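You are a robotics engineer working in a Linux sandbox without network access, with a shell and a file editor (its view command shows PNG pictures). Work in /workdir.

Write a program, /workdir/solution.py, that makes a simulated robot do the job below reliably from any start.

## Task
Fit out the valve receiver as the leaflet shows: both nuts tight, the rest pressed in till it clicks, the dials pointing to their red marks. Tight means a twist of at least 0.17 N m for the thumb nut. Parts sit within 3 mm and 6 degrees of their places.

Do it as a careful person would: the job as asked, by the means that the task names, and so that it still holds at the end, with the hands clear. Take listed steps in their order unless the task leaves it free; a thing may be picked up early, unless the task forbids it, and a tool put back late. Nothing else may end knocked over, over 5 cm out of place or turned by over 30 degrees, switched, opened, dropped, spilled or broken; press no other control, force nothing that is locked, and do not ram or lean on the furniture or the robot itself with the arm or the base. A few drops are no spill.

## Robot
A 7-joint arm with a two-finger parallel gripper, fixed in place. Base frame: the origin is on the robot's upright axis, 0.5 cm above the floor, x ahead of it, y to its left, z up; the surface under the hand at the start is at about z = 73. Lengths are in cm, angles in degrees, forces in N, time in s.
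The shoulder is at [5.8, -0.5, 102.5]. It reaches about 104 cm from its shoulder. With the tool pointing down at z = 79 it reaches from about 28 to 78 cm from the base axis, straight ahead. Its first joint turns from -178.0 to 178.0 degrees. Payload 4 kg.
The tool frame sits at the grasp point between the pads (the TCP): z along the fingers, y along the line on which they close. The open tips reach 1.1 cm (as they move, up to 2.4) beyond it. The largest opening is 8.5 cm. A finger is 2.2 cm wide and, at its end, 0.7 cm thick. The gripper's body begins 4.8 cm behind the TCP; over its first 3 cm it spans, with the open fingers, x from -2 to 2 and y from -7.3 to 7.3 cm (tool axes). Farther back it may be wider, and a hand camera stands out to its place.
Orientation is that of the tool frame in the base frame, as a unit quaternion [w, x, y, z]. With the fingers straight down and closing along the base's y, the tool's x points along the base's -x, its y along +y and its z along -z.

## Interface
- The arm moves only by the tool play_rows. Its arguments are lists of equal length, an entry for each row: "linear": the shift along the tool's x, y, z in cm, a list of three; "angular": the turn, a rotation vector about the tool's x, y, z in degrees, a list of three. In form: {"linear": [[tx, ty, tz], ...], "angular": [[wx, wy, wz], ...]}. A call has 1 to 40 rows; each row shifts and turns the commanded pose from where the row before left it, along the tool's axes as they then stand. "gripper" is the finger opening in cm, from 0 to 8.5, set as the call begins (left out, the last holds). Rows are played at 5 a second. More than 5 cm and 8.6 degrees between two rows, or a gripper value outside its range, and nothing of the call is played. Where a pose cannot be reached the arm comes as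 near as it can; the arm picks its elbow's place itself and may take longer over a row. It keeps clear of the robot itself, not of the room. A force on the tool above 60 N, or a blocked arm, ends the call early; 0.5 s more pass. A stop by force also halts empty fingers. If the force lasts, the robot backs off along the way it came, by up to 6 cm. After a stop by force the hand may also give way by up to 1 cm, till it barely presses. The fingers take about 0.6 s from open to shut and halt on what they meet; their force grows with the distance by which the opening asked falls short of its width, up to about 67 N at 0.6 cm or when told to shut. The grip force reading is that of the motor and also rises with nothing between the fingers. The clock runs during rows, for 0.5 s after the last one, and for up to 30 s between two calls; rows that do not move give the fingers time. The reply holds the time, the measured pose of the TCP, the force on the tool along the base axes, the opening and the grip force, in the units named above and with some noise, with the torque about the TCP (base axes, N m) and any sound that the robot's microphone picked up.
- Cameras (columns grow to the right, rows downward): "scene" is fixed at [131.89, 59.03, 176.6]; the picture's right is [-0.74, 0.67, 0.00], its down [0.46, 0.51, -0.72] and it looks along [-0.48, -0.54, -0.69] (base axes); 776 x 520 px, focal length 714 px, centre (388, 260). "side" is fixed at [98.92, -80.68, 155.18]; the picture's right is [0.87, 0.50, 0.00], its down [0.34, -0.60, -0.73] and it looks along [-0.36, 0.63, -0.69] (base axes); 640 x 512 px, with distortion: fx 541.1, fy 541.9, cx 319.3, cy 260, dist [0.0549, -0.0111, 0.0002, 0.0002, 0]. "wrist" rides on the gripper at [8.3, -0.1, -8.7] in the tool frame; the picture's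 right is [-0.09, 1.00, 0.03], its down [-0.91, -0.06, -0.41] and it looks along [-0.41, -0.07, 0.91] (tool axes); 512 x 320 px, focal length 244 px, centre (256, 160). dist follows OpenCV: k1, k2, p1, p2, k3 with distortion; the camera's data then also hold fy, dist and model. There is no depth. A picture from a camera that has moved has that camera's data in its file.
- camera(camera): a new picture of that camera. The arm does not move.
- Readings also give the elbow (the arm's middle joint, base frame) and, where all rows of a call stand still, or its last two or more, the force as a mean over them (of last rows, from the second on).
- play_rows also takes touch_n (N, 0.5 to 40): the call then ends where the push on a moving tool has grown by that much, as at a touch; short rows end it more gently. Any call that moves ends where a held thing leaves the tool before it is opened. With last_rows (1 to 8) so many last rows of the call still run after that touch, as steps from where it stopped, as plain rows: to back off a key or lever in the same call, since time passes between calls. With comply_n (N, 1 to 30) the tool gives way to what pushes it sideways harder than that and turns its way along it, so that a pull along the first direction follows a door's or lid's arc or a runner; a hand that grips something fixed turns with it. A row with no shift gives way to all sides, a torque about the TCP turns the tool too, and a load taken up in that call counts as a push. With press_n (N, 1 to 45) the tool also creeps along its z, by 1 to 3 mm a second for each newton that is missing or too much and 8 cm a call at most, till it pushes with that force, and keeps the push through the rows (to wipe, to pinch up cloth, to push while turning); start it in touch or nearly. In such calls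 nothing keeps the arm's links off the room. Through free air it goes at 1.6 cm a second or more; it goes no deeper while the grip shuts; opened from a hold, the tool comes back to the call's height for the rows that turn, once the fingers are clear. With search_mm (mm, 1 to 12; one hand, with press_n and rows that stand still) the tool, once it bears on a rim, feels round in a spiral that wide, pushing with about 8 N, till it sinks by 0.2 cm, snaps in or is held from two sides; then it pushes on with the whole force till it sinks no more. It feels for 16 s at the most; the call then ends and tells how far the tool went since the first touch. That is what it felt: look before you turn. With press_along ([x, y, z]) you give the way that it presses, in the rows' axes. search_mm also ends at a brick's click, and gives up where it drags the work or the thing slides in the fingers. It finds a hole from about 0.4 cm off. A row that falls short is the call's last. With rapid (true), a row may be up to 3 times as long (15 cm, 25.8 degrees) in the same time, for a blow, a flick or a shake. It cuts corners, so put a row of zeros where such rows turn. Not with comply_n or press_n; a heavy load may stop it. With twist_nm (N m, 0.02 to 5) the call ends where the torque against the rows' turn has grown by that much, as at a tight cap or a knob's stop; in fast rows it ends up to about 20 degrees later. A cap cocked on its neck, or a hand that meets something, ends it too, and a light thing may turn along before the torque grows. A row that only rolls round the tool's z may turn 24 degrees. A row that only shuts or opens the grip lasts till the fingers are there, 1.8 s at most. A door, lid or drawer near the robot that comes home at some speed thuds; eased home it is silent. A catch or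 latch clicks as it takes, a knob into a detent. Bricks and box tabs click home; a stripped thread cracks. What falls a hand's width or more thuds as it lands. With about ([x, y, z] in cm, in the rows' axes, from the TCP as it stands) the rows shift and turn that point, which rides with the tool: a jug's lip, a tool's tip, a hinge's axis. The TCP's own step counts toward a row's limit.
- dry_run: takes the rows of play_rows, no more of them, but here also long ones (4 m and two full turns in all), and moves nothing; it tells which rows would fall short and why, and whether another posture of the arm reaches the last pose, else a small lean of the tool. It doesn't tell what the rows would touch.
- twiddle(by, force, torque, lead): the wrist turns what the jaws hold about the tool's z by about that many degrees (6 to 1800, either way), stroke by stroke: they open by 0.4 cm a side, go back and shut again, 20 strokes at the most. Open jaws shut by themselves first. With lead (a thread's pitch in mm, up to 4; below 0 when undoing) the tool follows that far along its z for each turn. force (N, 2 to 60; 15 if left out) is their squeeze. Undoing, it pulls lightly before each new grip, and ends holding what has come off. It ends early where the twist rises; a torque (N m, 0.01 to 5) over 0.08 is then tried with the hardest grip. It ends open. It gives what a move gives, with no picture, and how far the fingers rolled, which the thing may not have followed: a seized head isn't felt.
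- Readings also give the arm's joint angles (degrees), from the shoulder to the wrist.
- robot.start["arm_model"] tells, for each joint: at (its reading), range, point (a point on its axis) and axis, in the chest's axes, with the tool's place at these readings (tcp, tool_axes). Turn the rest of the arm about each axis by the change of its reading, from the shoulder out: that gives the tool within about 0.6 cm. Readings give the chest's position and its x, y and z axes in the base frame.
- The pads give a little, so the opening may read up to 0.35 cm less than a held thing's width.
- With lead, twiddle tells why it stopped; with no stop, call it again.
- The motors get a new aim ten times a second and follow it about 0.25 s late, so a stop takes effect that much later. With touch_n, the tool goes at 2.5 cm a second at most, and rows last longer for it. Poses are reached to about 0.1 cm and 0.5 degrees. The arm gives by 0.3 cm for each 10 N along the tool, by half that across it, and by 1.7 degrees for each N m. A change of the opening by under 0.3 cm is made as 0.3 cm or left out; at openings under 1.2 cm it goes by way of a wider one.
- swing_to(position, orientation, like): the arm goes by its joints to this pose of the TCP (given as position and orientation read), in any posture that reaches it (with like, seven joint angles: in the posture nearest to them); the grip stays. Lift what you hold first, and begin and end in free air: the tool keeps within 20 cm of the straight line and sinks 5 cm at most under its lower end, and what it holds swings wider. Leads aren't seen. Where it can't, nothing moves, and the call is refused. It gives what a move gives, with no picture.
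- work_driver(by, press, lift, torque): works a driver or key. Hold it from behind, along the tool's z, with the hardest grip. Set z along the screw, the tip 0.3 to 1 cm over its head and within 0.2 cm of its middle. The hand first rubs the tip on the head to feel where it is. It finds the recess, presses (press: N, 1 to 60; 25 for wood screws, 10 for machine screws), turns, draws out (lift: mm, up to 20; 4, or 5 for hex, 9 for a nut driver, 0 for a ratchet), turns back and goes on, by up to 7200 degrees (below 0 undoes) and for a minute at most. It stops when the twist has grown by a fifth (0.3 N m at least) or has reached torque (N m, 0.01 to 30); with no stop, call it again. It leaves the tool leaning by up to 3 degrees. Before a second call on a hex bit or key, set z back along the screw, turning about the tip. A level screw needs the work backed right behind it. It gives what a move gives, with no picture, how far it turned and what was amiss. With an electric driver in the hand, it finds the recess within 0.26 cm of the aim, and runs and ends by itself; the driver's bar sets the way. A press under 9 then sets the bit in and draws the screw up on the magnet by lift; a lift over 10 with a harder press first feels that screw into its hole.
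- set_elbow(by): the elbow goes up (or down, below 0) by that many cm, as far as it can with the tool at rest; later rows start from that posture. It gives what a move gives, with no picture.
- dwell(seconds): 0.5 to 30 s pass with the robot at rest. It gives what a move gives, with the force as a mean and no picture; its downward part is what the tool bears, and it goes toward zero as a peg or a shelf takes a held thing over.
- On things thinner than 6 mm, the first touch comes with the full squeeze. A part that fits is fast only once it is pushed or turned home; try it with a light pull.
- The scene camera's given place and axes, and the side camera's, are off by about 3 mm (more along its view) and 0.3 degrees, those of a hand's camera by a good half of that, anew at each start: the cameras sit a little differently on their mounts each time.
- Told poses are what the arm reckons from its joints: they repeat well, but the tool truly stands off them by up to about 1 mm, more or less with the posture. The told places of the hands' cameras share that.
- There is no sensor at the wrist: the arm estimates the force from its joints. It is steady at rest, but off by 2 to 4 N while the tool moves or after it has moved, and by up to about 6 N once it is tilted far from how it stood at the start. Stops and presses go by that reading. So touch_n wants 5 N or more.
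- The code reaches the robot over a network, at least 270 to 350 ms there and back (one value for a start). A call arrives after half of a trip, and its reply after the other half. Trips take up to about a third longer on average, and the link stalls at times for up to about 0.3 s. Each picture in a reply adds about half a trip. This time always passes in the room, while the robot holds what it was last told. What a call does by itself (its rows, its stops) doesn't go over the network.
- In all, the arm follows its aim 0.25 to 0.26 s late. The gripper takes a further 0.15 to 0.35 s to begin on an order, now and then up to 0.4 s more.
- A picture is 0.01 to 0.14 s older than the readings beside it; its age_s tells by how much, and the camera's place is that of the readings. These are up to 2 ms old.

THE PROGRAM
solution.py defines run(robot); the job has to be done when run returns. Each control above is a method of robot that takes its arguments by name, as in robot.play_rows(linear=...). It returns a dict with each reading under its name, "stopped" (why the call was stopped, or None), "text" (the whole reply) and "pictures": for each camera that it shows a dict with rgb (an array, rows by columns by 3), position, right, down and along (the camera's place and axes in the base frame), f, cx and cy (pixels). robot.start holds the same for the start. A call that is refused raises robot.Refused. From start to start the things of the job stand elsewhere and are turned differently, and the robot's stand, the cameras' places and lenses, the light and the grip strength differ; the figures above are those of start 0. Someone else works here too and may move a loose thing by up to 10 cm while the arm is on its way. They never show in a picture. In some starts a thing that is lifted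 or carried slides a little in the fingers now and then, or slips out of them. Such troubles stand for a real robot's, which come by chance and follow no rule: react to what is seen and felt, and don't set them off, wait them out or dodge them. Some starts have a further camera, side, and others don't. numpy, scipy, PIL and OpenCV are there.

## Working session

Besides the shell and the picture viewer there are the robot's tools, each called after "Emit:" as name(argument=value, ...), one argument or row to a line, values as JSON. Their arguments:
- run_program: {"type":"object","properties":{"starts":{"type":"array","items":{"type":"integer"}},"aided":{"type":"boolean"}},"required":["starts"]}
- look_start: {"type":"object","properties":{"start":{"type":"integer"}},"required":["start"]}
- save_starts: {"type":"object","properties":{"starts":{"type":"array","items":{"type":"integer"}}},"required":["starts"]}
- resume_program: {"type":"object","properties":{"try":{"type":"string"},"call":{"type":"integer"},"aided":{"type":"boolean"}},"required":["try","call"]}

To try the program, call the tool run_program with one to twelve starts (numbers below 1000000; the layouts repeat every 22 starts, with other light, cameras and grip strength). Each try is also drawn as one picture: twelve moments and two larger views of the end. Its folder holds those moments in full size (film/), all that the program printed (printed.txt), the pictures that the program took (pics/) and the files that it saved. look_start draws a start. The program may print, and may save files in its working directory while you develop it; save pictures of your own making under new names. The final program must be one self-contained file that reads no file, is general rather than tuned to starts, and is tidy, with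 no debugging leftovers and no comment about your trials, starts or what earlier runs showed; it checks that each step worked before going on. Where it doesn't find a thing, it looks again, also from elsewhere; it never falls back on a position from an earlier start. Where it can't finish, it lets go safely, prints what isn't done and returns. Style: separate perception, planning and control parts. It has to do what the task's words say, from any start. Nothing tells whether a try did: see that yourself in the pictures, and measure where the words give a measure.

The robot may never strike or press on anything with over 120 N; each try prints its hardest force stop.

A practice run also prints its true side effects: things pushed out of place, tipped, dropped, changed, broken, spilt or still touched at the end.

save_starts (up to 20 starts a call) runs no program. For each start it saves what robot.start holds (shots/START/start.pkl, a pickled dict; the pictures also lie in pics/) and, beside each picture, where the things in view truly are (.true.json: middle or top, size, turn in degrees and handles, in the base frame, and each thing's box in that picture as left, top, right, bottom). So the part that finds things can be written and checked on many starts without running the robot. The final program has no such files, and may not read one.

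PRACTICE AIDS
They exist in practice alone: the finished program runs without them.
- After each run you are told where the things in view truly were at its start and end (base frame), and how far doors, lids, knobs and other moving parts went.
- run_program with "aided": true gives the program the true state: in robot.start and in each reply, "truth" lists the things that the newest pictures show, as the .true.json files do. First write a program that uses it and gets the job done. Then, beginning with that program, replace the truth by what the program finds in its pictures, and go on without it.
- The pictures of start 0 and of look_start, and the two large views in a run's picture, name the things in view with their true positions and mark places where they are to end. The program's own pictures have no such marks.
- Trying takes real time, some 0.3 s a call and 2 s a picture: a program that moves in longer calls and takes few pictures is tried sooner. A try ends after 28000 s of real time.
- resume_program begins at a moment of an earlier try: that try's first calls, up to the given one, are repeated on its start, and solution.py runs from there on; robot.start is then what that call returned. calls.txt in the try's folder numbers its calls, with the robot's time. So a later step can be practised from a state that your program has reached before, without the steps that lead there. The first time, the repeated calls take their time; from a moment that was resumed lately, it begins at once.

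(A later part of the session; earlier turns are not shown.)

Emit:
run_program(
  starts=[1,2,3,8,10,13,14,18],
  aided=true,
)

```text
start 1: the program ran to its end; ended at 1884 s after 825 calls; force stops 0; side effects: none; picture: runs/009_start1/film.png
truly, at the start (base frame, cm): receiver cabinet middle [60.9, 4.2, 78.5], turned 83.0 degrees; iron transformer middle [54.4, 34.4, 77.0], turned 95.0 degrees; red valve middle [41.7, -30.5, 75.9], turned -132.0 degrees; gold valve middle [66.8, -31.6, 75.9], turned 22.0 degrees; silver valve middle [47.9, -16.3, 76.6], turned -91.0 degrees; green tuning coil middle [54.9, -25.0, 78.7], turned 83.0 degrees; orange tuning coil middle [65.8, -15.5, 75.7], turned 141.0 degrees; plug-in condenser middle [65.4, -23.5, 75.7], turned -55.0 degrees; plug-in condenser middle [57.0, -28.9, 75.7], turned 133.0 degrees; tuning dial middle [68.4, 22.0, 76.1], turned 110.0 degrees; tuning dial middle [69.4, 38.8, 75.8], turned -26.0 degrees; pilot light middle [66.5, -19.6, 75.7], turned 85.0 degrees; thumb nut middle [51.0, 15.7, 75.9], turned -94.0 degrees; thumb nut middle [62.0, 29.5, 75.9], turned 176.0 degrees; loudspeaker horn middle [53.2, 25.4, 78.3], turned 26.0 degrees; receiver leaflet middle [35.8, 6.1, 87.6], turned 83.0 degrees
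truly, at the end (base frame, cm): receiver cabinet middle [60.4, 2.0, 78.5], turned 75.0 degrees; iron transformer middle [63.2, 12.9, 82.3], turned 75.0 degrees; red valve middle [54.5, -1.8, 84.5], turned 75.0 degrees; gold valve middle [53.0, -37.7, 75.8], turned -139.0 degrees; silver valve middle [65.1, -36.8, 75.8], turned -21.0 degrees; green tuning coil middle [52.1, -7.1, 84.0], turned 75.0 degrees; orange tuning coil middle [66.0, -15.4, 75.7], turned 141.0 degrees; plug-in condenser middle [57.9, 5.6, 81.7], turned 75.0 degrees; plug-in condenser middle [59.2, -0.4, 82.2], turned 76.0 degrees; tuning dial middle [63.1, -3.8, 81.6], turned 76.0 degrees; tuning dial middle [64.8, 2.6, 81.6], turned 76.0 degrees; pilot light middle [43.0, -36.2, 75.0], turned -97.0 degrees; thumb nut middle [67.8, 11.7, 81.5], turned -82.0 degrees; thumb nut middle [62.1, 29.5, 75.9], turned 176.0 degrees; loudspeaker horn middle [62.0, -10.1, 86.2], turned 75.0 degrees; teal project board middle [58.6, 4.5, 76.6], turned 83.0 degrees

start 2: the program crashed; ended at 680 s after 334 calls; force stops 0; side effects: wireless dial0 is still touched; picture: runs/009_start2/film.png
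truly, at the start (base frame, cm): receiver cabinet middle [70.9, -8.2, 77.6], turned -14.0 degrees; iron transformer middle [41.2, 23.9, 75.4], turned 173.0 degrees; red valve middle [53.0, -46.9, 75.0], turned -43.0 degrees; gold valve middle [46.0, -49.3, 75.0], turned -22.0 degrees; silver valve middle [48.9, -27.3, 78.5], turned 90.0 degrees; green tuning coil middle [55.8, -39.2, 78.0], turned 90.0 degrees; orange tuning coil middle [59.9, -28.7, 75.4], turned -174.0 degrees; plug-in condenser middle [60.4, -37.4, 74.9], turned 125.0 degrees; plug-in condenser middle [62.5, 26.7, 74.9], turned 29.0 degrees; tuning dial middle [66.8, 10.9, 75.2], turned -75.0 degrees; tuning dial middle [62.5, 21.8, 75.2], turned 46.0 degrees; pilot light middle [59.1, -44.6, 74.1], turned -46.0 degrees; thumb nut middle [58.9, 8.7, 75.1], turned -81.0 degrees; thumb nut middle [66.5, -35.9, 75.1], turned -92.0 degrees; loudspeaker horn middle [51.0, 6.4, 77.4], turned 1.0 degrees; receiver leaflet middle [33.1, -8.4, 86.7], turned 90.0 degrees
truly, at the end (base frame, cm): receiver cabinet middle [72.3, -8.1, 77.6], turned -14.0 degrees; iron transformer middle [83.9, -11.0, 81.1], turned 166.0 degrees; red valve middle [53.0, -46.9, 75.0], turned -43.0 degrees; gold valve middle [46.0, -49.3, 75.0], turned -22.0 degrees; silver valve middle [48.9, -27.3, 78.5], turned 90.0 degrees; green tuning coil middle [55.8, -39.2, 78.0], turned 90.0 degrees; orange tuning coil middle [59.8, -28.7, 75.4], turned -174.0 degrees; plug-in condenser middle [75.2, -8.2, 81.3], turned 166.0 degrees; plug-in condenser middle [69.2, -9.9, 80.3], turned 165.0 degrees; tuning dial middle [66.6, -10.5, 84.5], turned -14.0 degrees; tuning dial middle [62.5, 21.8, 75.2], turned 46.0 degrees; pilot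 light middle [59.1, -44.6, 74.1], turned -46.0 degrees; thumb nut middle [58.9, 8.7, 75.1], turned -81.0 degrees; thumb nut middle [85.0, -6.2, 80.5], turned 122.0 degrees; loudspeaker horn middle [51.0, 6.4, 77.4], turned 1.0 degrees; teal project board middle [55.7, -8.3, 75.8], turned 90.0 degrees
Traceback (most recent call last):
  File "solution.py", line 1983, in run
    Fitter(robot).work()
    ~~~~~~~~~~~~~~~~~~^^
  File "solution.py", line 1965, in work
    self.advance(part, seat, attempt)
    ~~~~~~~~~~~~^^^^^^^^^^^^^^^^^^^^^
  File "solution.py", line 1952, in advance
    self.put_away(planner)
    ~~~~~~~~~~~~~^^^^^^^^^
  File "solution.py", line 1956, in put_away
    self.lay_down(next((stance for stance in stances if np.isfinite(stance.cost)), self.taken))
                  ~~~~^^^^^^^^^^^^^^^^^^^^^^^^^^^^^^^^^^^^^^^^^^^^^^^^^^^^^^^^^^^^^^^^^^^^^^^^
  File "solution.py", line 1956, in <genexpr>
    self.lay_down(next((stance for stance in stances if np.isfinite(stance.cost)), self.taken))
                                             ^^^^^^^
  File "solution.py", line 1955, in <genexpr>
    stances = (planner.laying_down(hold) for hold in (self.hand.hold, self.taken.hold))
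               ~~~~~~~~~~~~~~~~~~~^^^^^^
  File "solution.py", line 1603, in laying_down
    relay, _ = self.by_relay(Grips.present(self.part, hold), np.zeros(1), np.inf)
               ~~~~~~~~~~~~~^^^^^^^^^^^^^^^^^^^^^^^^^^^^^^^^^^^^^^^^^^^^^^^^^^^^^
  File "solution.py", line 1572, in by_relay
    for onward, pose in self.relays:
                        ^^^^^^^^^^^
  File "solution.py", line 1559, in relays
    rests = [np.eye(3)] + rests * (part.pose.axis[2] < -0.5)
                          ~~~~~~^~~~~~~~~~~~~~~~~~~~~~~~~~~~
TypeError: can't multiply sequence by non-int of type 'numpy.bool'

start 3: the program ran to its end; ended at 1585 s after 732 calls; force stops 0; side effects: none; picture: runs/009_start3/film.png
truly, at the start (base frame, cm): receiver cabinet middle [67.5, -9.5, 77.8], turned 43.0 degrees; iron transformer middle [50.2, 21.6, 76.3], turned -73.0 degrees; red valve middle [54.2, -45.9, 75.4], turned 37.0 degrees; gold valve middle [63.7, -34.3, 75.9], turned -45.0 degrees; silver valve middle [53.9, -28.8, 78.5], turned 96.0 degrees; green tuning coil middle [61.8, -39.7, 78.0], turned 96.0 degrees; orange tuning coil middle [71.2, -25.9, 75.0], turned -113.0 degrees; plug-in condenser middle [72.1, -37.4, 74.9], turned -43.0 degrees; plug-in condenser middle [51.8, -39.8, 74.9], turned 139.0 degrees; tuning dial middle [69.3, 10.8, 75.1], turned -72.0 degrees; tuning dial middle [64.6, 19.3, 75.3], turned 106.0 degrees; pilot light middle [58.8, -41.3, 75.0], turned 33.0 degrees; thumb nut middle [66.0, 25.8, 75.1], turned 57.0 degrees; thumb nut middle [32.4, 14.0, 74.3], turned 79.0 degrees; loudspeaker horn middle [49.8, 11.0, 79.8], turned -174.0 degrees; receiver leaflet middle [35.8, -10.1, 86.7], turned 95.0 degrees
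truly, at the end (base frame, cm): receiver cabinet middle [66.4, -9.9, 77.8], turned 38.0 degrees; iron transformer middle [75.4, -2.7, 81.7], turned 38.0 degrees; red valve middle [59.4, -9.3, 84.0], turned -142.0 degrees; gold valve middle [63.5, -6.0, 84.0], turned 128.0 degrees; silver valve middle [67.6, -2.7, 83.9], turned -52.0 degrees; green tuning coil middle [54.1, -12.2, 83.4], turned -142.0 degrees; orange tuning coil middle [60.4, -16.5, 81.5], turned 63.0 degrees; plug-in condenser middle [63.0, -9.6, 80.9], turned 38.0 degrees; plug-in condenser middle [68.2, -7.8, 81.7], turned 38.0 degrees; tuning dial middle [70.4, -12.1, 80.9], turned 38.0 degrees; tuning dial middle [65.1, -16.3, 80.9], turned 36.0 degrees; pilot light middle [57.3, -41.5, 75.0], turned 19.0 degrees; thumb nut middle [66.1, 25.4, 75.1], turned 55.0 degrees; thumb nut middle [78.5, -6.5, 81.0], turned -74.0 degrees; loudspeaker horn middle [60.3, -20.8, 85.5], turned 38.0 degrees; teal project board middle [57.9, -9.8, 75.9], turned 94.0 degrees

start 8: the program ran to its end; ended at 1852 s after 843 calls; force stops 0; side effects: wireless horn is still touched; picture: runs/009_start8/film.png
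truly, at the start (base frame, cm): receiver cabinet middle [67.6, 12.3, 78.6], turned 88.0 degrees; iron transformer middle [58.7, 42.4, 77.0], turned -83.0 degrees; red valve middle [52.1, -22.9, 76.1], turned -72.0 degrees; gold valve middle [50.7, -12.7, 75.9], turned 146.0 degrees; silver valve middle [75.3, -16.7, 76.5], turned 54.0 degrees; green tuning coil middle [65.4, -19.1, 78.8], turned 91.0 degrees; orange tuning coil middle [77.6, -23.9, 75.4], turned 95.0 degrees; plug-in condenser middle [65.7, -13.7, 75.6], turned 99.0 degrees; plug-in condenser middle [60.3, -10.5, 75.6], turned 148.0 degrees; tuning dial middle [71.5, 32.5, 76.0], turned -118.0 degrees; tuning dial middle [70.7, 45.0, 76.0], turned -170.0 degrees; pilot light middle [68.1, -20.5, 75.7], turned -133.0 degrees; thumb nut middle [54.1, 18.2, 75.8], turned 80.0 degrees; thumb nut middle [46.9, 41.1, 75.0], turned -8.0 degrees; loudspeaker horn middle [57.0, 33.8, 80.6], turned -179.0 degrees; receiver leaflet middle [42.1, 11.5, 87.4], turned 91.0 degrees
truly, at the end (base frame, cm): receiver cabinet middle [66.8, 7.0, 78.6], turned 98.0 degrees; iron transformer middle [65.2, 18.7, 82.5], turned -82.0 degrees; red valve middle [52.1, -23.0, 76.1], turned -74.0 degrees; gold valve middle [62.1, 6.5, 84.9], turned -172.0 degrees; silver valve middle [61.3, 11.6, 84.9], turned 98.0 degrees; green tuning coil middle [62.5, -5.1, 84.3], turned 98.0 degrees; orange tuning coil middle [66.5, -4.6, 83.7], turned 98.0 degrees; plug-in condenser middle [65.9, 9.7, 82.4], turned 98.0 degrees; plug-in condenser middle [66.6, 4.2, 82.4], turned 97.0 degrees; tuning dial middle [70.9, 9.4, 81.8], turned 92.0 degrees; tuning dial middle [71.8, 2.5, 81.8], turned 92.0 degrees; pilot light middle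 [70.2, 14.7, 82.6], turned -70.0 degrees; thumb nut middle [56.0, 16.4, 75.8], turned 71.0 degrees; thumb nut middle [70.1, 19.5, 81.7], turned -88.0 degrees; loudspeaker horn middle [55.1, 22.8, 93.9], turned -179.0 degrees; receiver leaflet middle [41.9, 9.7, 87.4], turned 90.0 degrees

start 10: the program ran to its end; ended at 1325 s after 636 calls; force stops 0; side effects: none; picture: runs/009_start10/film.png
truly, at the start (base frame, cm): receiver cabinet middle [60.3, -6.0, 78.5], turned 93.0 degrees; iron transformer middle [42.7, 24.6, 76.9], turned -79.0 degrees; red valve middle [59.9, -44.1, 75.8], turned -61.0 degrees; gold valve middle [52.4, -43.2, 76.1], turned 33.0 degrees; silver valve middle [48.9, -36.7, 76.3], turned -116.0 degrees; green tuning coil middle [59.8, -36.7, 78.6], turned 96.0 degrees; orange tuning coil middle [59.5, -23.4, 76.5], turned -20.0 degrees; plug-in condenser middle [70.3, -41.5, 74.8], turned -83.0 degrees; plug-in condenser middle [70.4, -38.3, 75.6], turned 2.0 degrees; tuning dial middle [65.8, 14.1, 76.0], turned -166.0 degrees; tuning dial middle [56.2, 26.4, 76.0], turned -177.0 degrees; pilot light middle [57.8, -30.3, 75.6], turned -102.0 degrees; thumb nut middle [48.4, 0.6, 75.8], turned 24.0 degrees; thumb nut middle [60.2, 31.2, 75.0], turned -21.0 degrees; loudspeaker horn middle [48.0, 13.8, 80.4], turned -174.0 degrees; receiver leaflet middle [34.4, -8.9, 87.4], turned 96.0 degrees
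truly, at the end (base frame, cm): receiver cabinet middle [60.2, -5.9, 78.5], turned 93.0 degrees; iron transformer middle [59.6, 5.6, 82.3], turned 93.0 degrees; red valve middle [55.6, -11.4, 84.6], turned -177.0 degrees; gold valve middle [55.5, -6.1, 84.6], turned -177.0 degrees; silver valve middle [55.2, -0.8, 84.6], turned 93.0 degrees; green tuning coil middle [55.0, -17.3, 84.0], turned 93.0 degrees; orange tuning coil middle [58.8, -17.1, 83.4], turned -87.0 degrees; plug-in condenser middle [59.5, -3.2, 82.2], turned 93.0 degrees; plug-in condenser middle [59.8, -8.6, 82.2], turned 93.0 degrees; tuning dial middle [64.7, -10.6, 81.5], turned 91.0 degrees; tuning dial middle [64.3, -4.0, 81.5], turned 92.0 degrees; pilot light middle [70.3, 20.7, 74.8], turned 26.0 degrees; thumb nut middle [64.4, 5.8, 81.6], turned -21.0 degrees; thumb nut middle [60.2, 31.2, 75.0], turned -21.0 degrees; loudspeaker horn middle [80.5, -10.1, 76.0], turned 114.0 degrees; teal project board middle [56.9, -6.7, 76.5], turned 95.0 degrees

start 13: the program crashed; ended at 18 s after 15 calls; force stops 0; side effects: none; picture: runs/009_start13/film.png
truly, at the start (base frame, cm): receiver cabinet middle [48.9, 47.8, 77.4], turned 39.0 degrees; iron transformer middle [18.2, 55.5, 75.9], turned 126.0 degrees; red valve middle [67.3, 17.2, 78.1], turned 139.0 degrees; gold valve middle [59.1, 19.5, 75.5], turned -165.0 degrees; silver valve middle [72.7, 28.8, 75.5], turned -10.0 degrees; green tuning coil middle [70.7, 23.1, 77.6], turned 139.0 degrees; orange tuning coil middle [72.6, 14.4, 74.2], turned -109.0 degrees; plug-in condenser middle [66.3, 32.4, 74.6], turned -41.0 degrees; plug-in condenser middle [76.3, 33.7, 74.4], turned 139.0 degrees; tuning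 dial middle [43.1, 64.0, 74.6], turned -162.0 degrees; tuning dial middle [29.8, 66.9, 74.9], turned -46.0 degrees; pilot light middle [78.8, 20.8, 73.8], turned -52.0 degrees; thumb nut middle [36.1, 56.3, 74.8], turned -81.0 degrees; thumb nut middle [23.4, 70.3, 74.0], turned -51.0 degrees; loudspeaker horn middle [27.4, 51.2, 79.4], turned -131.0 degrees; receiver leaflet middle [33.2, 25.5, 86.4], turned 139.0 degrees
truly, at the end (base frame, cm): receiver cabinet middle [48.9, 47.8, 77.4], turned 39.0 degrees; iron transformer middle [18.2, 55.5, 75.9], turned 126.0 degrees; red valve middle [67.3, 17.2, 78.1], turned 139.0 degrees; gold valve middle [59.1, 19.5, 75.5], turned -165.0 degrees; silver valve middle [72.7, 28.8, 75.5], turned -10.0 degrees; green tuning coil middle [70.7, 23.1, 77.6], turned 139.0 degrees; orange tuning coil middle [72.6, 14.4, 74.2], turned -109.0 degrees; plug-in condenser middle [66.3, 32.4, 74.6], turned -41.0 degrees; plug-in condenser middle [76.3, 33.7, 74.4], turned 139.0 degrees; tuning dial middle [43.1, 64.0, 74.6], turned -162.0 degrees; tuning dial middle [29.8, 66.9, 74.9], turned -46.0 degrees; pilot light middle [78.8, 20.8, 73.8], turned -52.0 degrees; thumb nut middle [36.1, 56.3, 74.8], turned -81.0 degrees; thumb nut middle [23.4, 70.3, 74.0], turned -51.0 degrees; loudspeaker horn middle [27.4, 51.2, 79.4], turned -131.0 degrees; purple t-shirt middle [4.3, 66.6, 76.5], its own corners (two of the hem, then the upper outer ends) [[9.0, 72.5, 73.3], [4.9, 67.2, 73.3], [-5.3, 69.9, 73.2], [14.6, 66.1, 73.2]], the middle of its top edge [-3.7, 60.5, 73.5], 21% lying open
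Traceback (most recent call last):
  File "solution.py", line 1983, in run
    Fitter(robot).work()
    ~~~~~~~~~~~~~~~~~~^^
  File "solution.py", line 1959, in work
    self.survey()
    ~~~~~~~~~~~^^
  File "solution.py", line 1775, in survey
    raise Trouble("the board and the cabinet were not found")
<run_path>.Trouble: the board and the cabinet were not found

start 14: the program ran to its end; ended at 1605 s after 745 calls; force stops 0; side effects: none; picture: runs/009_start14/film.png
truly, at the start (base frame, cm): receiver cabinet middle [52.0, 36.8, 78.0], turned -131.0 degrees; iron transformer middle [75.8, 22.4, 76.5], turned -52.0 degrees; red valve middle [26.6, 67.5, 75.3], turned -53.0 degrees; gold valve middle [38.2, 69.0, 76.1], turned 6.0 degrees; silver valve middle [41.2, 60.9, 76.1], turned -20.0 degrees; green tuning coil middle [31.0, 62.5, 78.2], turned -45.0 degrees; orange tuning coil middle [17.9, 60.5, 74.5], turned -104.0 degrees; plug-in condenser middle [26.0, 53.0, 75.2], turned -37.0 degrees; plug-in condenser middle [28.1, 49.9, 75.2], turned 152.0 degrees; tuning dial middle [60.8, 24.1, 75.6], turned 108.0 degrees; tuning dial middle [76.5, 9.6, 74.8], turned -106.0 degrees; pilot light middle [24.5, 55.8, 75.2], turned -35.0 degrees; thumb nut middle [64.2, 11.3, 74.9], turned -47.0 degrees; thumb nut middle [71.2, 24.9, 75.4], turned 57.0 degrees; loudspeaker horn middle [71.0, 32.2, 79.9], turned 45.0 degrees; teal project board middle [51.7, 41.9, 76.1], turned -45.0 degrees
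truly, at the end (base frame, cm): receiver cabinet middle [58.5, 30.5, 78.0], turned -144.0 degrees; iron transformer middle [49.5, 23.9, 81.7], turned -144.0 degrees; red valve middle [60.3, 11.7, 75.4], turned -10.0 degrees; gold valve middle [9.4, 51.6, 75.4], turned -160.0 degrees; silver valve middle [21.5, 45.7, 75.4], turned -168.0 degrees; green tuning coil middle [70.5, 32.3, 83.4], turned -144.0 degrees; orange tuning coil middle [68.3, 35.3, 82.8], turned 35.0 degrees; plug-in condenser middle [60.9, 31.6, 81.6], turned -143.0 degrees; plug-in condenser middle [56.7, 28.5, 81.6], turned -146.0 degrees; tuning dial middle [54.8, 32.8, 81.0], turned -145.0 degrees; tuning dial middle [60.0, 36.6, 81.0], turned -145.0 degrees; pilot light middle [50.7, 29.9, 81.7], turned 66.0 degrees; thumb nut middle [64.2, 11.3, 74.9], turned -47.0 degrees; thumb nut middle [52.2, 20.2, 81.0], turned -32.0 degrees; loudspeaker horn middle [76.9, 27.2, 79.9], turned 42.0 degrees; teal project board middle [58.1, 38.0, 76.1], turned -48.0 degrees

start 18: the program ran to its end; ended at 1565 s after 731 calls; force stops 0; side effects: none; picture: runs/009_start18/film.png
truly, at the start (base frame, cm): receiver cabinet middle [65.4, -6.9, 78.4], turned 154.0 degrees; iron transformer middle [50.4, 19.1, 76.8], turned 104.0 degrees; red valve middle [47.5, -38.8, 76.3], turned -153.0 degrees; gold valve middle [68.0, -36.0, 76.3], turned 15.0 degrees; silver valve middle [50.7, -30.8, 79.1], turned 93.0 degrees; green tuning coil middle [59.7, -40.1, 78.4], turned -76.0 degrees; orange tuning coil middle [60.9, -31.5, 75.4], turned -178.0 degrees; plug-in condenser middle [49.3, -48.4, 75.1], turned 74.0 degrees; plug-in condenser middle [64.1, -48.0, 75.0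], turned 85.0 degrees; tuning dial middle [63.7, 13.0, 75.8], turned 143.0 degrees; tuning dial middle [62.0, 19.4, 75.8], turned 85.0 degrees; pilot light middle [66.5, -31.8, 75.4], turned 152.0 degrees; thumb nut middle [55.4, 11.1, 75.6], turned 5.0 degrees; thumb nut middle [62.3, 26.3, 74.8], turned 102.0 degrees; loudspeaker horn middle [48.4, 10.3, 80.4], turned -177.0 degrees; purple t-shirt middle [43.8, 36.8, 77.3], its own corners (two of the hem, then the upper outer ends) [[51.4, 37.5, 74.1], [44.7, 36.8, 74.1], [39.6, 46.1, 74.0], [50.6, 29.1, 74.0]], the middle of its top edge [33.9, 38.4, 74.3], 21% lying open
truly, at the end (base frame, cm): receiver cabinet middle [65.6, -7.0, 78.4], turned 155.0 degrees; iron transformer middle [54.8, -2.0, 82.3], turned 155.0 degrees; red valve middle [47.0, -53.6, 75.6], turned -36.0 degrees; gold valve middle [63.4, -11.4, 84.7], turned -115.0 degrees; silver valve middle [58.6, -9.1, 84.7], turned 65.0 degrees; green tuning coil middle [73.4, -17.3, 84.1], turned 155.0 degrees; orange tuning coil middle [75.1, -13.7, 83.5], turned 155.0 degrees; plug-in condenser middle [62.8, -6.4, 82.2], turned -26.0 degrees; plug-in condenser middle [67.8, -8.7, 82.2], turned -25.0 degrees; tuning dial middle [65.8, -2.3, 81.5], turned 154.0 degrees; tuning dial middle [72.1, -5.3, 81.5], turned 157.0 degrees; pilot light middle [61.0, 0.0, 82.3], turned -79.0 degrees; thumb nut middle [56.9, 2.5, 81.5], turned -148.0 degrees; thumb nut middle [62.3, 26.3, 74.8], turned 102.0 degrees; loudspeaker horn middle [78.4, -7.6, 86.3], turned 154.0 degrees; teal project board middle [56.7, -11.3, 76.4], turned 93.0 degrees
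```

```bash
cd /workdir && wc -l src/*.py && ls runs | tail -20
```

```text
   292 src/10_geometry.py
   230 src/20_models.py
   286 src/30_vision.py
   408 src/40_perception.py
   157 src/50_space.py
   245 src/55_transfers.py
   120 src/60_control.py
   245 src/70_job.py
   109 src/90_dbg.py
    57 src/91_dbg_exp.py
  2149 total
006_start14
006_start15
006_start16
006_start17
006_start18
006_start19
006_start20
006_start22
007_start12
007_start14
007_start20
008_start6
009_start1
009_start10
009_start13
009_start14
009_start18
009_start2
009_start3
009_start8
```

```bash
cd /workdir && cat src/70_job.py src/91_dbg_exp.py
```

```text
# ======================================================================================
# The job
# ======================================================================================

PITCH = 0.08


class Fitter:
    def __init__(self, robot):
        self.hand, self.bench = Hand(robot), Bench()

    def room(self, but=None):
        return Room(self.hand.arm, self.bench, but)

    def aim_camera(self, room, point, distance, others=()):
        hand = self.hand
        viewpoint = room.viewpoint(hand.mount.true, point, distance, hand.joints, hand.opening, others)
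        if viewpoint:
            hand.travel(room, *viewpoint)

    def look_at(self, room, point, distance, others=()):
        self.aim_camera(room, point, distance, others)
        return self.hand.look()

    def survey(self):
        hand, bench = self.hand, self.bench
        rough = spot_board([View(hand.picture("scene"))])
        room, pictures = self.room(), []
        for along in (-40, -24, -8, 8, 24, 40):
            self.aim_camera(room, rough(X * along), 40)
            pictures.append(hand.picture("wrist"))
        hand.mount = calibrate_mount(hand.mount.told, pictures, hand.opening)
        views = [View(picture, hand.mount, hand.opening) for picture in pictures]
        if not bench.find_fixtures(views):
            raise Trouble("the board and the cabinet were not found")
        views = self.sweep(-8, 31)
        bench.find_parts(bench.parts, views, bench.board.t, (58, 34))
        bench.headroom = 0
        report(self, 'survey', views)  #dbg

    def sweep(self, across, distance):
        """A row of views along the board."""
        room, board = self.room(), self.bench.board
        ends = sorted((-42, 42), key=lambda x: norm(board(X * x) - self.hand.tool.t))
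        return [self.look_at(room, board(X * x + Y * across), distance) for x in np.linspace(*ends, 6)]

    def look_round(self, point, distance):
        """Two views of a point from different sides."""
        room, views = self.room(), []
        for _ in range(2):
            views.append(self.look_at(room, point, distance, views))
        return views

    def search(self, part):
        """Looks for a lost part round the place where it was last seen, then all over the table."""
        def found(views, centre, half):
            for on_cabinet in (False, True):
                bench.find_parts([part for part in bench.parts if not part.pose], views, centre, half, on_cabinet)
            report(self, 'search', views[:2], part)  #dbg
            return part.pose

        bench = self.bench
        if part.last_seen is not None:
            below = np.append(part.last_seen[:2], bench.floor(part.last_seen))
            if found(self.look_round(below, 28), below, 28):
                return
        if not found(self.sweep(4, 24) + self.sweep(-16, 24), bench.board.t, (64, 40)):
            raise Trouble("it is nowhere to be seen")

    def inspect(self, part):
        """Measures a loose part from close by."""
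        for _ in range(2):
            if not part.pose:
                self.search(part)
            views = self.look_round(part.middle, 13 + part.shape.radius)
            self.bench.refit(part, views)
            report(self, 'inspect', views, part)  #dbg
            if part.pose:
                return
        raise Trouble("it is not where it seemed to be")

    def take(self, part, stance):
        hand, bench, hold = self.hand, self.bench, stance.hold
        hand.grip(stance.opening)
        hand.travel(self.room(), stance.tool.shifted(way_out(stance.tool) * HOVER), stance.wrist_way)
        view, screens = hand.look(), bench.screens(part, part.middle)
        pose = fit_edges(part.shape, stance.part, [view], [0.1, 0.1, 0.02, 0.3, 0.3, 0.5, 0.015], screens=screens,
                         frame=Pose(t=part.middle)).pose
        log('hover shift', pose(part.shape.middle) - part.middle)  #dbg
        part.pose = pose
        report(self, 'hover', [view], part)  #dbg
        if quality(part.shape, pose, [view], screens) < GONE:
            raise Trouble("it has moved")
        tool = pose @ hold.pose.inverse
        if hand.move(tool, 0.4, touch_n=7) and norm(hand.tool.t - tool.t) > 0.4:
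            hand.release(stance.opening)
            raise Trouble("the fingers met something")
        log('grasp error', tool.inverse(hand.tool.t))  #dbg
        hold = Hold(hand.tool.inverse @ pose, hold.contact, hold.width)
        hand.grip(0)
        log('width', hand.opening, 'for', hold.width)  #dbg
        if hand.opening < 0.5:
            hand.release(stance.opening)
            raise Trouble("the fingers closed on nothing")
        hold.width, hold.expected = hand.opening + 0.1, squeezed(part, hold)
        hand.part, hand.hold = part, hold
        hand.move(hand.tool.shifted(Z * HOVER), 0.8)
        view = hand.look()
        refit_hold(part, hold, view)
        report(self, 'lifted', [view], part)  #dbg

    def lay_down(self, stance):
        hand, part = self.hand, self.hand.part
        hand.travel(self.room(part), stance.tool.shifted(Z * HOVER), stance.wrist_way)
        hand.move(stance.tool.shifted(Z * 0.05), 0.4, touch_n=7)
        hand.release(stance.opening)

    def line_up(self, part, stance):
        """Brings the held part just over its seat; returns the seat's pose."""
        hand, bench, hold = self.hand, self.bench, self.hand.hold
        on_cabinet = bench.cabinet.inverse @ stance.part
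        hand.travel(self.room(part), stance.tool.shifted(Z * HOVER), stance.wrist_way)
        for height in (0.8, 0.25):
            view = hand.look()
            refit_hold(part, hold, view)
            if not bench.refit_cabinet(view, stance.part.t):
                raise Trouble("the cabinet is not where it was")
            report(self, 'seat', [view], part)  #dbg
            seat = bench.cabinet @ on_cabinet
            hand.move(seat.shifted(seat.axis * (part.kind.depth * bench.scale + height)) @ hold.pose.inverse, 0.5, 4)
        return seat

    def insert(self, part, seat):
        """Lowers the held part into its seat, feeling for the holes if it lands beside them."""
        def height():
            return seat.inverse(part.pose.t)[2]

        def where():  #dbg
            now = seat.inverse @ part.pose  #dbg
            return f'{now.t} {turn_vector(now.R)}'  #dbg
        self.where = where  #dbg
        hand, depth = self.hand, part.kind.depth * self.bench.scale
        log('before', where())  #dbg
        above, entered, home = (seat.shifted(seat.axis * h) @ hand.hold.pose.inverse for h in (depth + 0.2, depth - 0.3, -0.3))
        hand.play(rows_between(hand.tool, above, 0.3, 2) + rows_between(above, entered, 0.07, 1)
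                  + rows_between(entered, home, 0.12, 1), touch_n=6)
        log('touched', where())  #dbg
        if height() > depth - 0.45:
            report(self, 'stuck', [hand.look()], part)  #dbg
            hand.play([STILL] * 10, press_n=10, search_mm=3, press_along=-seat.axis @ hand.tool.R)
            log('searched', where())  #dbg
        report(self, 'in', [hand.look()], part)  #dbg
        return height() < depth - 0.45

    def press(self, seat, clicks):
        """Pushes ever harder along a seat's axis until there is a click, and eases off again."""
        hand = self.hand
        outward, pushed = unit((hand.tool.t - hand.arm.shoulder) * [1, 1, 0]), 6
        for force in (14, 22, 32, 45, 45):
            if hand.clicks > clicks:
                break
            sideways = (hand.force - seat.axis * (hand.force @ seat.axis)) * (pushed > 6) - 0.4 * (force - pushed) * outward
            hand.play([(0.02 * sideways / 3 @ hand.tool.R, 0 * Z)] * 3 + [STILL] * 3, press_n=force,
                      press_along=-seat.axis @ hand.tool.R)
            pushed = force
            log('pressed', force, self.where(), hand.force)  #dbg
        log('CLICK' if hand.clicks > clicks else 'NO CLICK', pushed)  #dbg
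        hand.play([(0.008 * (pushed - 6) * outward / 3 @ hand.tool.R, 0 * Z)] * 3 + [STILL] * 2, press_n=3,
                  press_along=-seat.axis @ hand.tool.R)
        log('eased', self.where(), hand.force)  #dbg
        return hand.clicks > clicks

    def seat_part(self, part, stance, seat):
        hand, clicks = self.hand, self.hand.clicks
        pose = self.line_up(part, stance)
        if not self.insert(part, pose) and hand.clicks == clicks:
            hand.move(hand.tool.shifted(pose.axis * HOVER), 1.0)
            raise Trouble("it did not go in")
        if part.kind is not NUT:
            part.fast = self.press(pose, clicks)
        hand.release(stance.opening)
        part.seat = seat
        view = hand.look()
        self.bench.refit_cabinet(view, pose.t, loose=True)
        report(self, 'done', [view], part)  #dbg

    def planner(self, part, seat):
        return Planner(self.hand.arm, self.hand.mount.true.t, self.bench, part, self.bench.place(self.bench.cabinet, seat))

    def tighten(self, part):
        nut_experiment(self, part)  #dbg

    def advance(self, part, seat, attempt):
        """Takes a part one stage further on the way to its seat."""
        hand = self.hand
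        if not hand.hold:
            self.inspect(part)
            self.taken = self.planner(part, seat).taking()
            if not np.isfinite(self.taken.cost):
                raise Trouble("no way to take it")
            log('plan', getattr(self.taken, 'note', 'direct'), '%.1f' % self.taken.cost, 'lean', angle_between(self.taken.tool.axis, -Z).round(), self.taken.hold.contact, self.taken.opening)  #dbg
            self.take(part, self.taken)
            self.tries = 2 * self.taken.direct
        planner = self.planner(part, seat)
        if self.tries:
            self.tries -= 1
            for hold in (hand.hold, self.taken.hold):
                stance = planner.seating(hold)
                log('seating %.1f' % stance.cost, 'lean', angle_between(stance.tool.axis, -Z).round())  #dbg
                if np.isfinite(stance.cost):
                    return self.seat_part(part, stance, seat)
        self.put_away(planner)

    def put_away(self, planner):
        stances = (planner.laying_down(hold) for hold in (self.hand.hold, self.taken.hold))
        self.lay_down(next((stance for stance in stances if np.isfinite(stance.cost)), self.taken))

    def work(self):
        self.survey()
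        for part, (_, seat) in zip(self.bench.parts, sum(STEPS, [])):
            if skipped(self, part, seat): continue  #dbg
            for attempt in range(5):
                try:
                    mark(self, part, attempt)  #dbg
                    self.advance(part, seat, attempt)
                    if part.seat and part.kind is NUT:
                        self.tighten(part)
                except (Trouble, self.hand.robot.Refused) as trouble:
                    log('TROUBLE', trouble)  #dbg
                    if 'no way' in str(trouble) or 'nowhere' in str(trouble): break  #dbg
                if part.seat:
                    break
            if self.hand.hold:
                try:
                    self.put_away(self.planner(part, seat))
                except Trouble:
                    self.hand.release(8.5)
        self.hand.move(self.hand.arm.raised(self.hand.tool, 15))


def run(robot):
    robot = Spy(robot)  #dbg
    Fitter(robot).work()


def skipped(fitter, part, seat):
    if part.kind is not NUT:
        return False
    B = fitter.bench
    d = {y: norm((B.place(B.cabinet, (12, y, 0, 0)).t - fitter.hand.arm.shoulder)[:2]) for y in (5, -5)}
    return d[seat[1]] < d[-seat[1]]


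def nut_state(fitter, part):
    fitter.hand.look()
    T = _DBG['truth'] or []
    ns = sorted([t for t in T if 'nut' in t['name']], key=lambda t: norm(t['centre'] - part.middle))[:1]
    return ' '.join(f"{t['name'][-7:]} {t['centre']} yaw {t['yaw']}" for t in ns + [t for t in T if 'cabinet' in t['name']])


def nut_experiment(self, part):
    hand = self.hand
    stance, span = self.planner(part, part.seat).stroke()
    centre, width = stance.hold.pose, stance.hold.width
    lean = angle_between(centre.axis, -Z)
    log('stroke', stance.cost, span, 'lean', lean, stance.hold.contact)
    if not np.isfinite(stance.cost):
        return
    hand.grip(width + 0.9)
    hand.travel(self.room(), stance.tool.shifted(Z * HOVER), stance.wrist_way)
    view = hand.look()
    before = self.bench.cabinet
    self.bench.refit_cabinet(view, stance.part.t)
    tool = self.bench.cabinet @ before.inverse @ stance.tool
    hand.move(tool.shifted(Z * 0.45), 0.5)
    total = 0
    stops = 0
    while total < 2900:
        start = hand.tool
        stopped = hand.orbit(centre, -span, 8.5, sink=PITCH * span / 360 * (total < 2000), gripper=width - 0.3, twist_nm=0.22)
        turned = (-turn_vector(hand.tool.R @ start.R.T)[2] + 5) % 360 - 5
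        total += turned
        log('NUT', round(turned), round(total), stopped[:60], 'T', hand.torque, 'F', hand.force, nut_state(self, part))
        if stopped:
            stops += 1
            if total > 1300 and stops > 1 or stops > 14:
                break
        hand.orbit(centre, max(turned, 1) if stopped else span, 20, gripper=width + 0.9, rapid=True)
    hand.orbit(centre, max(turned, 1) if stopped else 1, 20, gripper=width + 0.9, rapid=True)
    log('NUT open', 'T', hand.torque, nut_state(self, part))
    hand.grip(0)
    log('NUT shut', 'T', hand.torque, nut_state(self, part))
    for k in range(10):
        hand.orbit(centre, -2.5, 1.25, **(dict(press_n=20, press_along=-centre.axis) if k >= 4 else {}))
        log('NUT step', k, 'T', hand.torque, 'F', hand.force, nut_state(self, part))
    hand.play([STILL] * 4, press_n=2, press_along=-centre.axis)
    hand.release(width + 0.9)
    view = hand.look()
    if not self.bench.refit_cabinet(view, stance.part.t, loose=True):
        self.bench.find_cabinet(self.look_round(self.bench.cabinet.t, 32))
```

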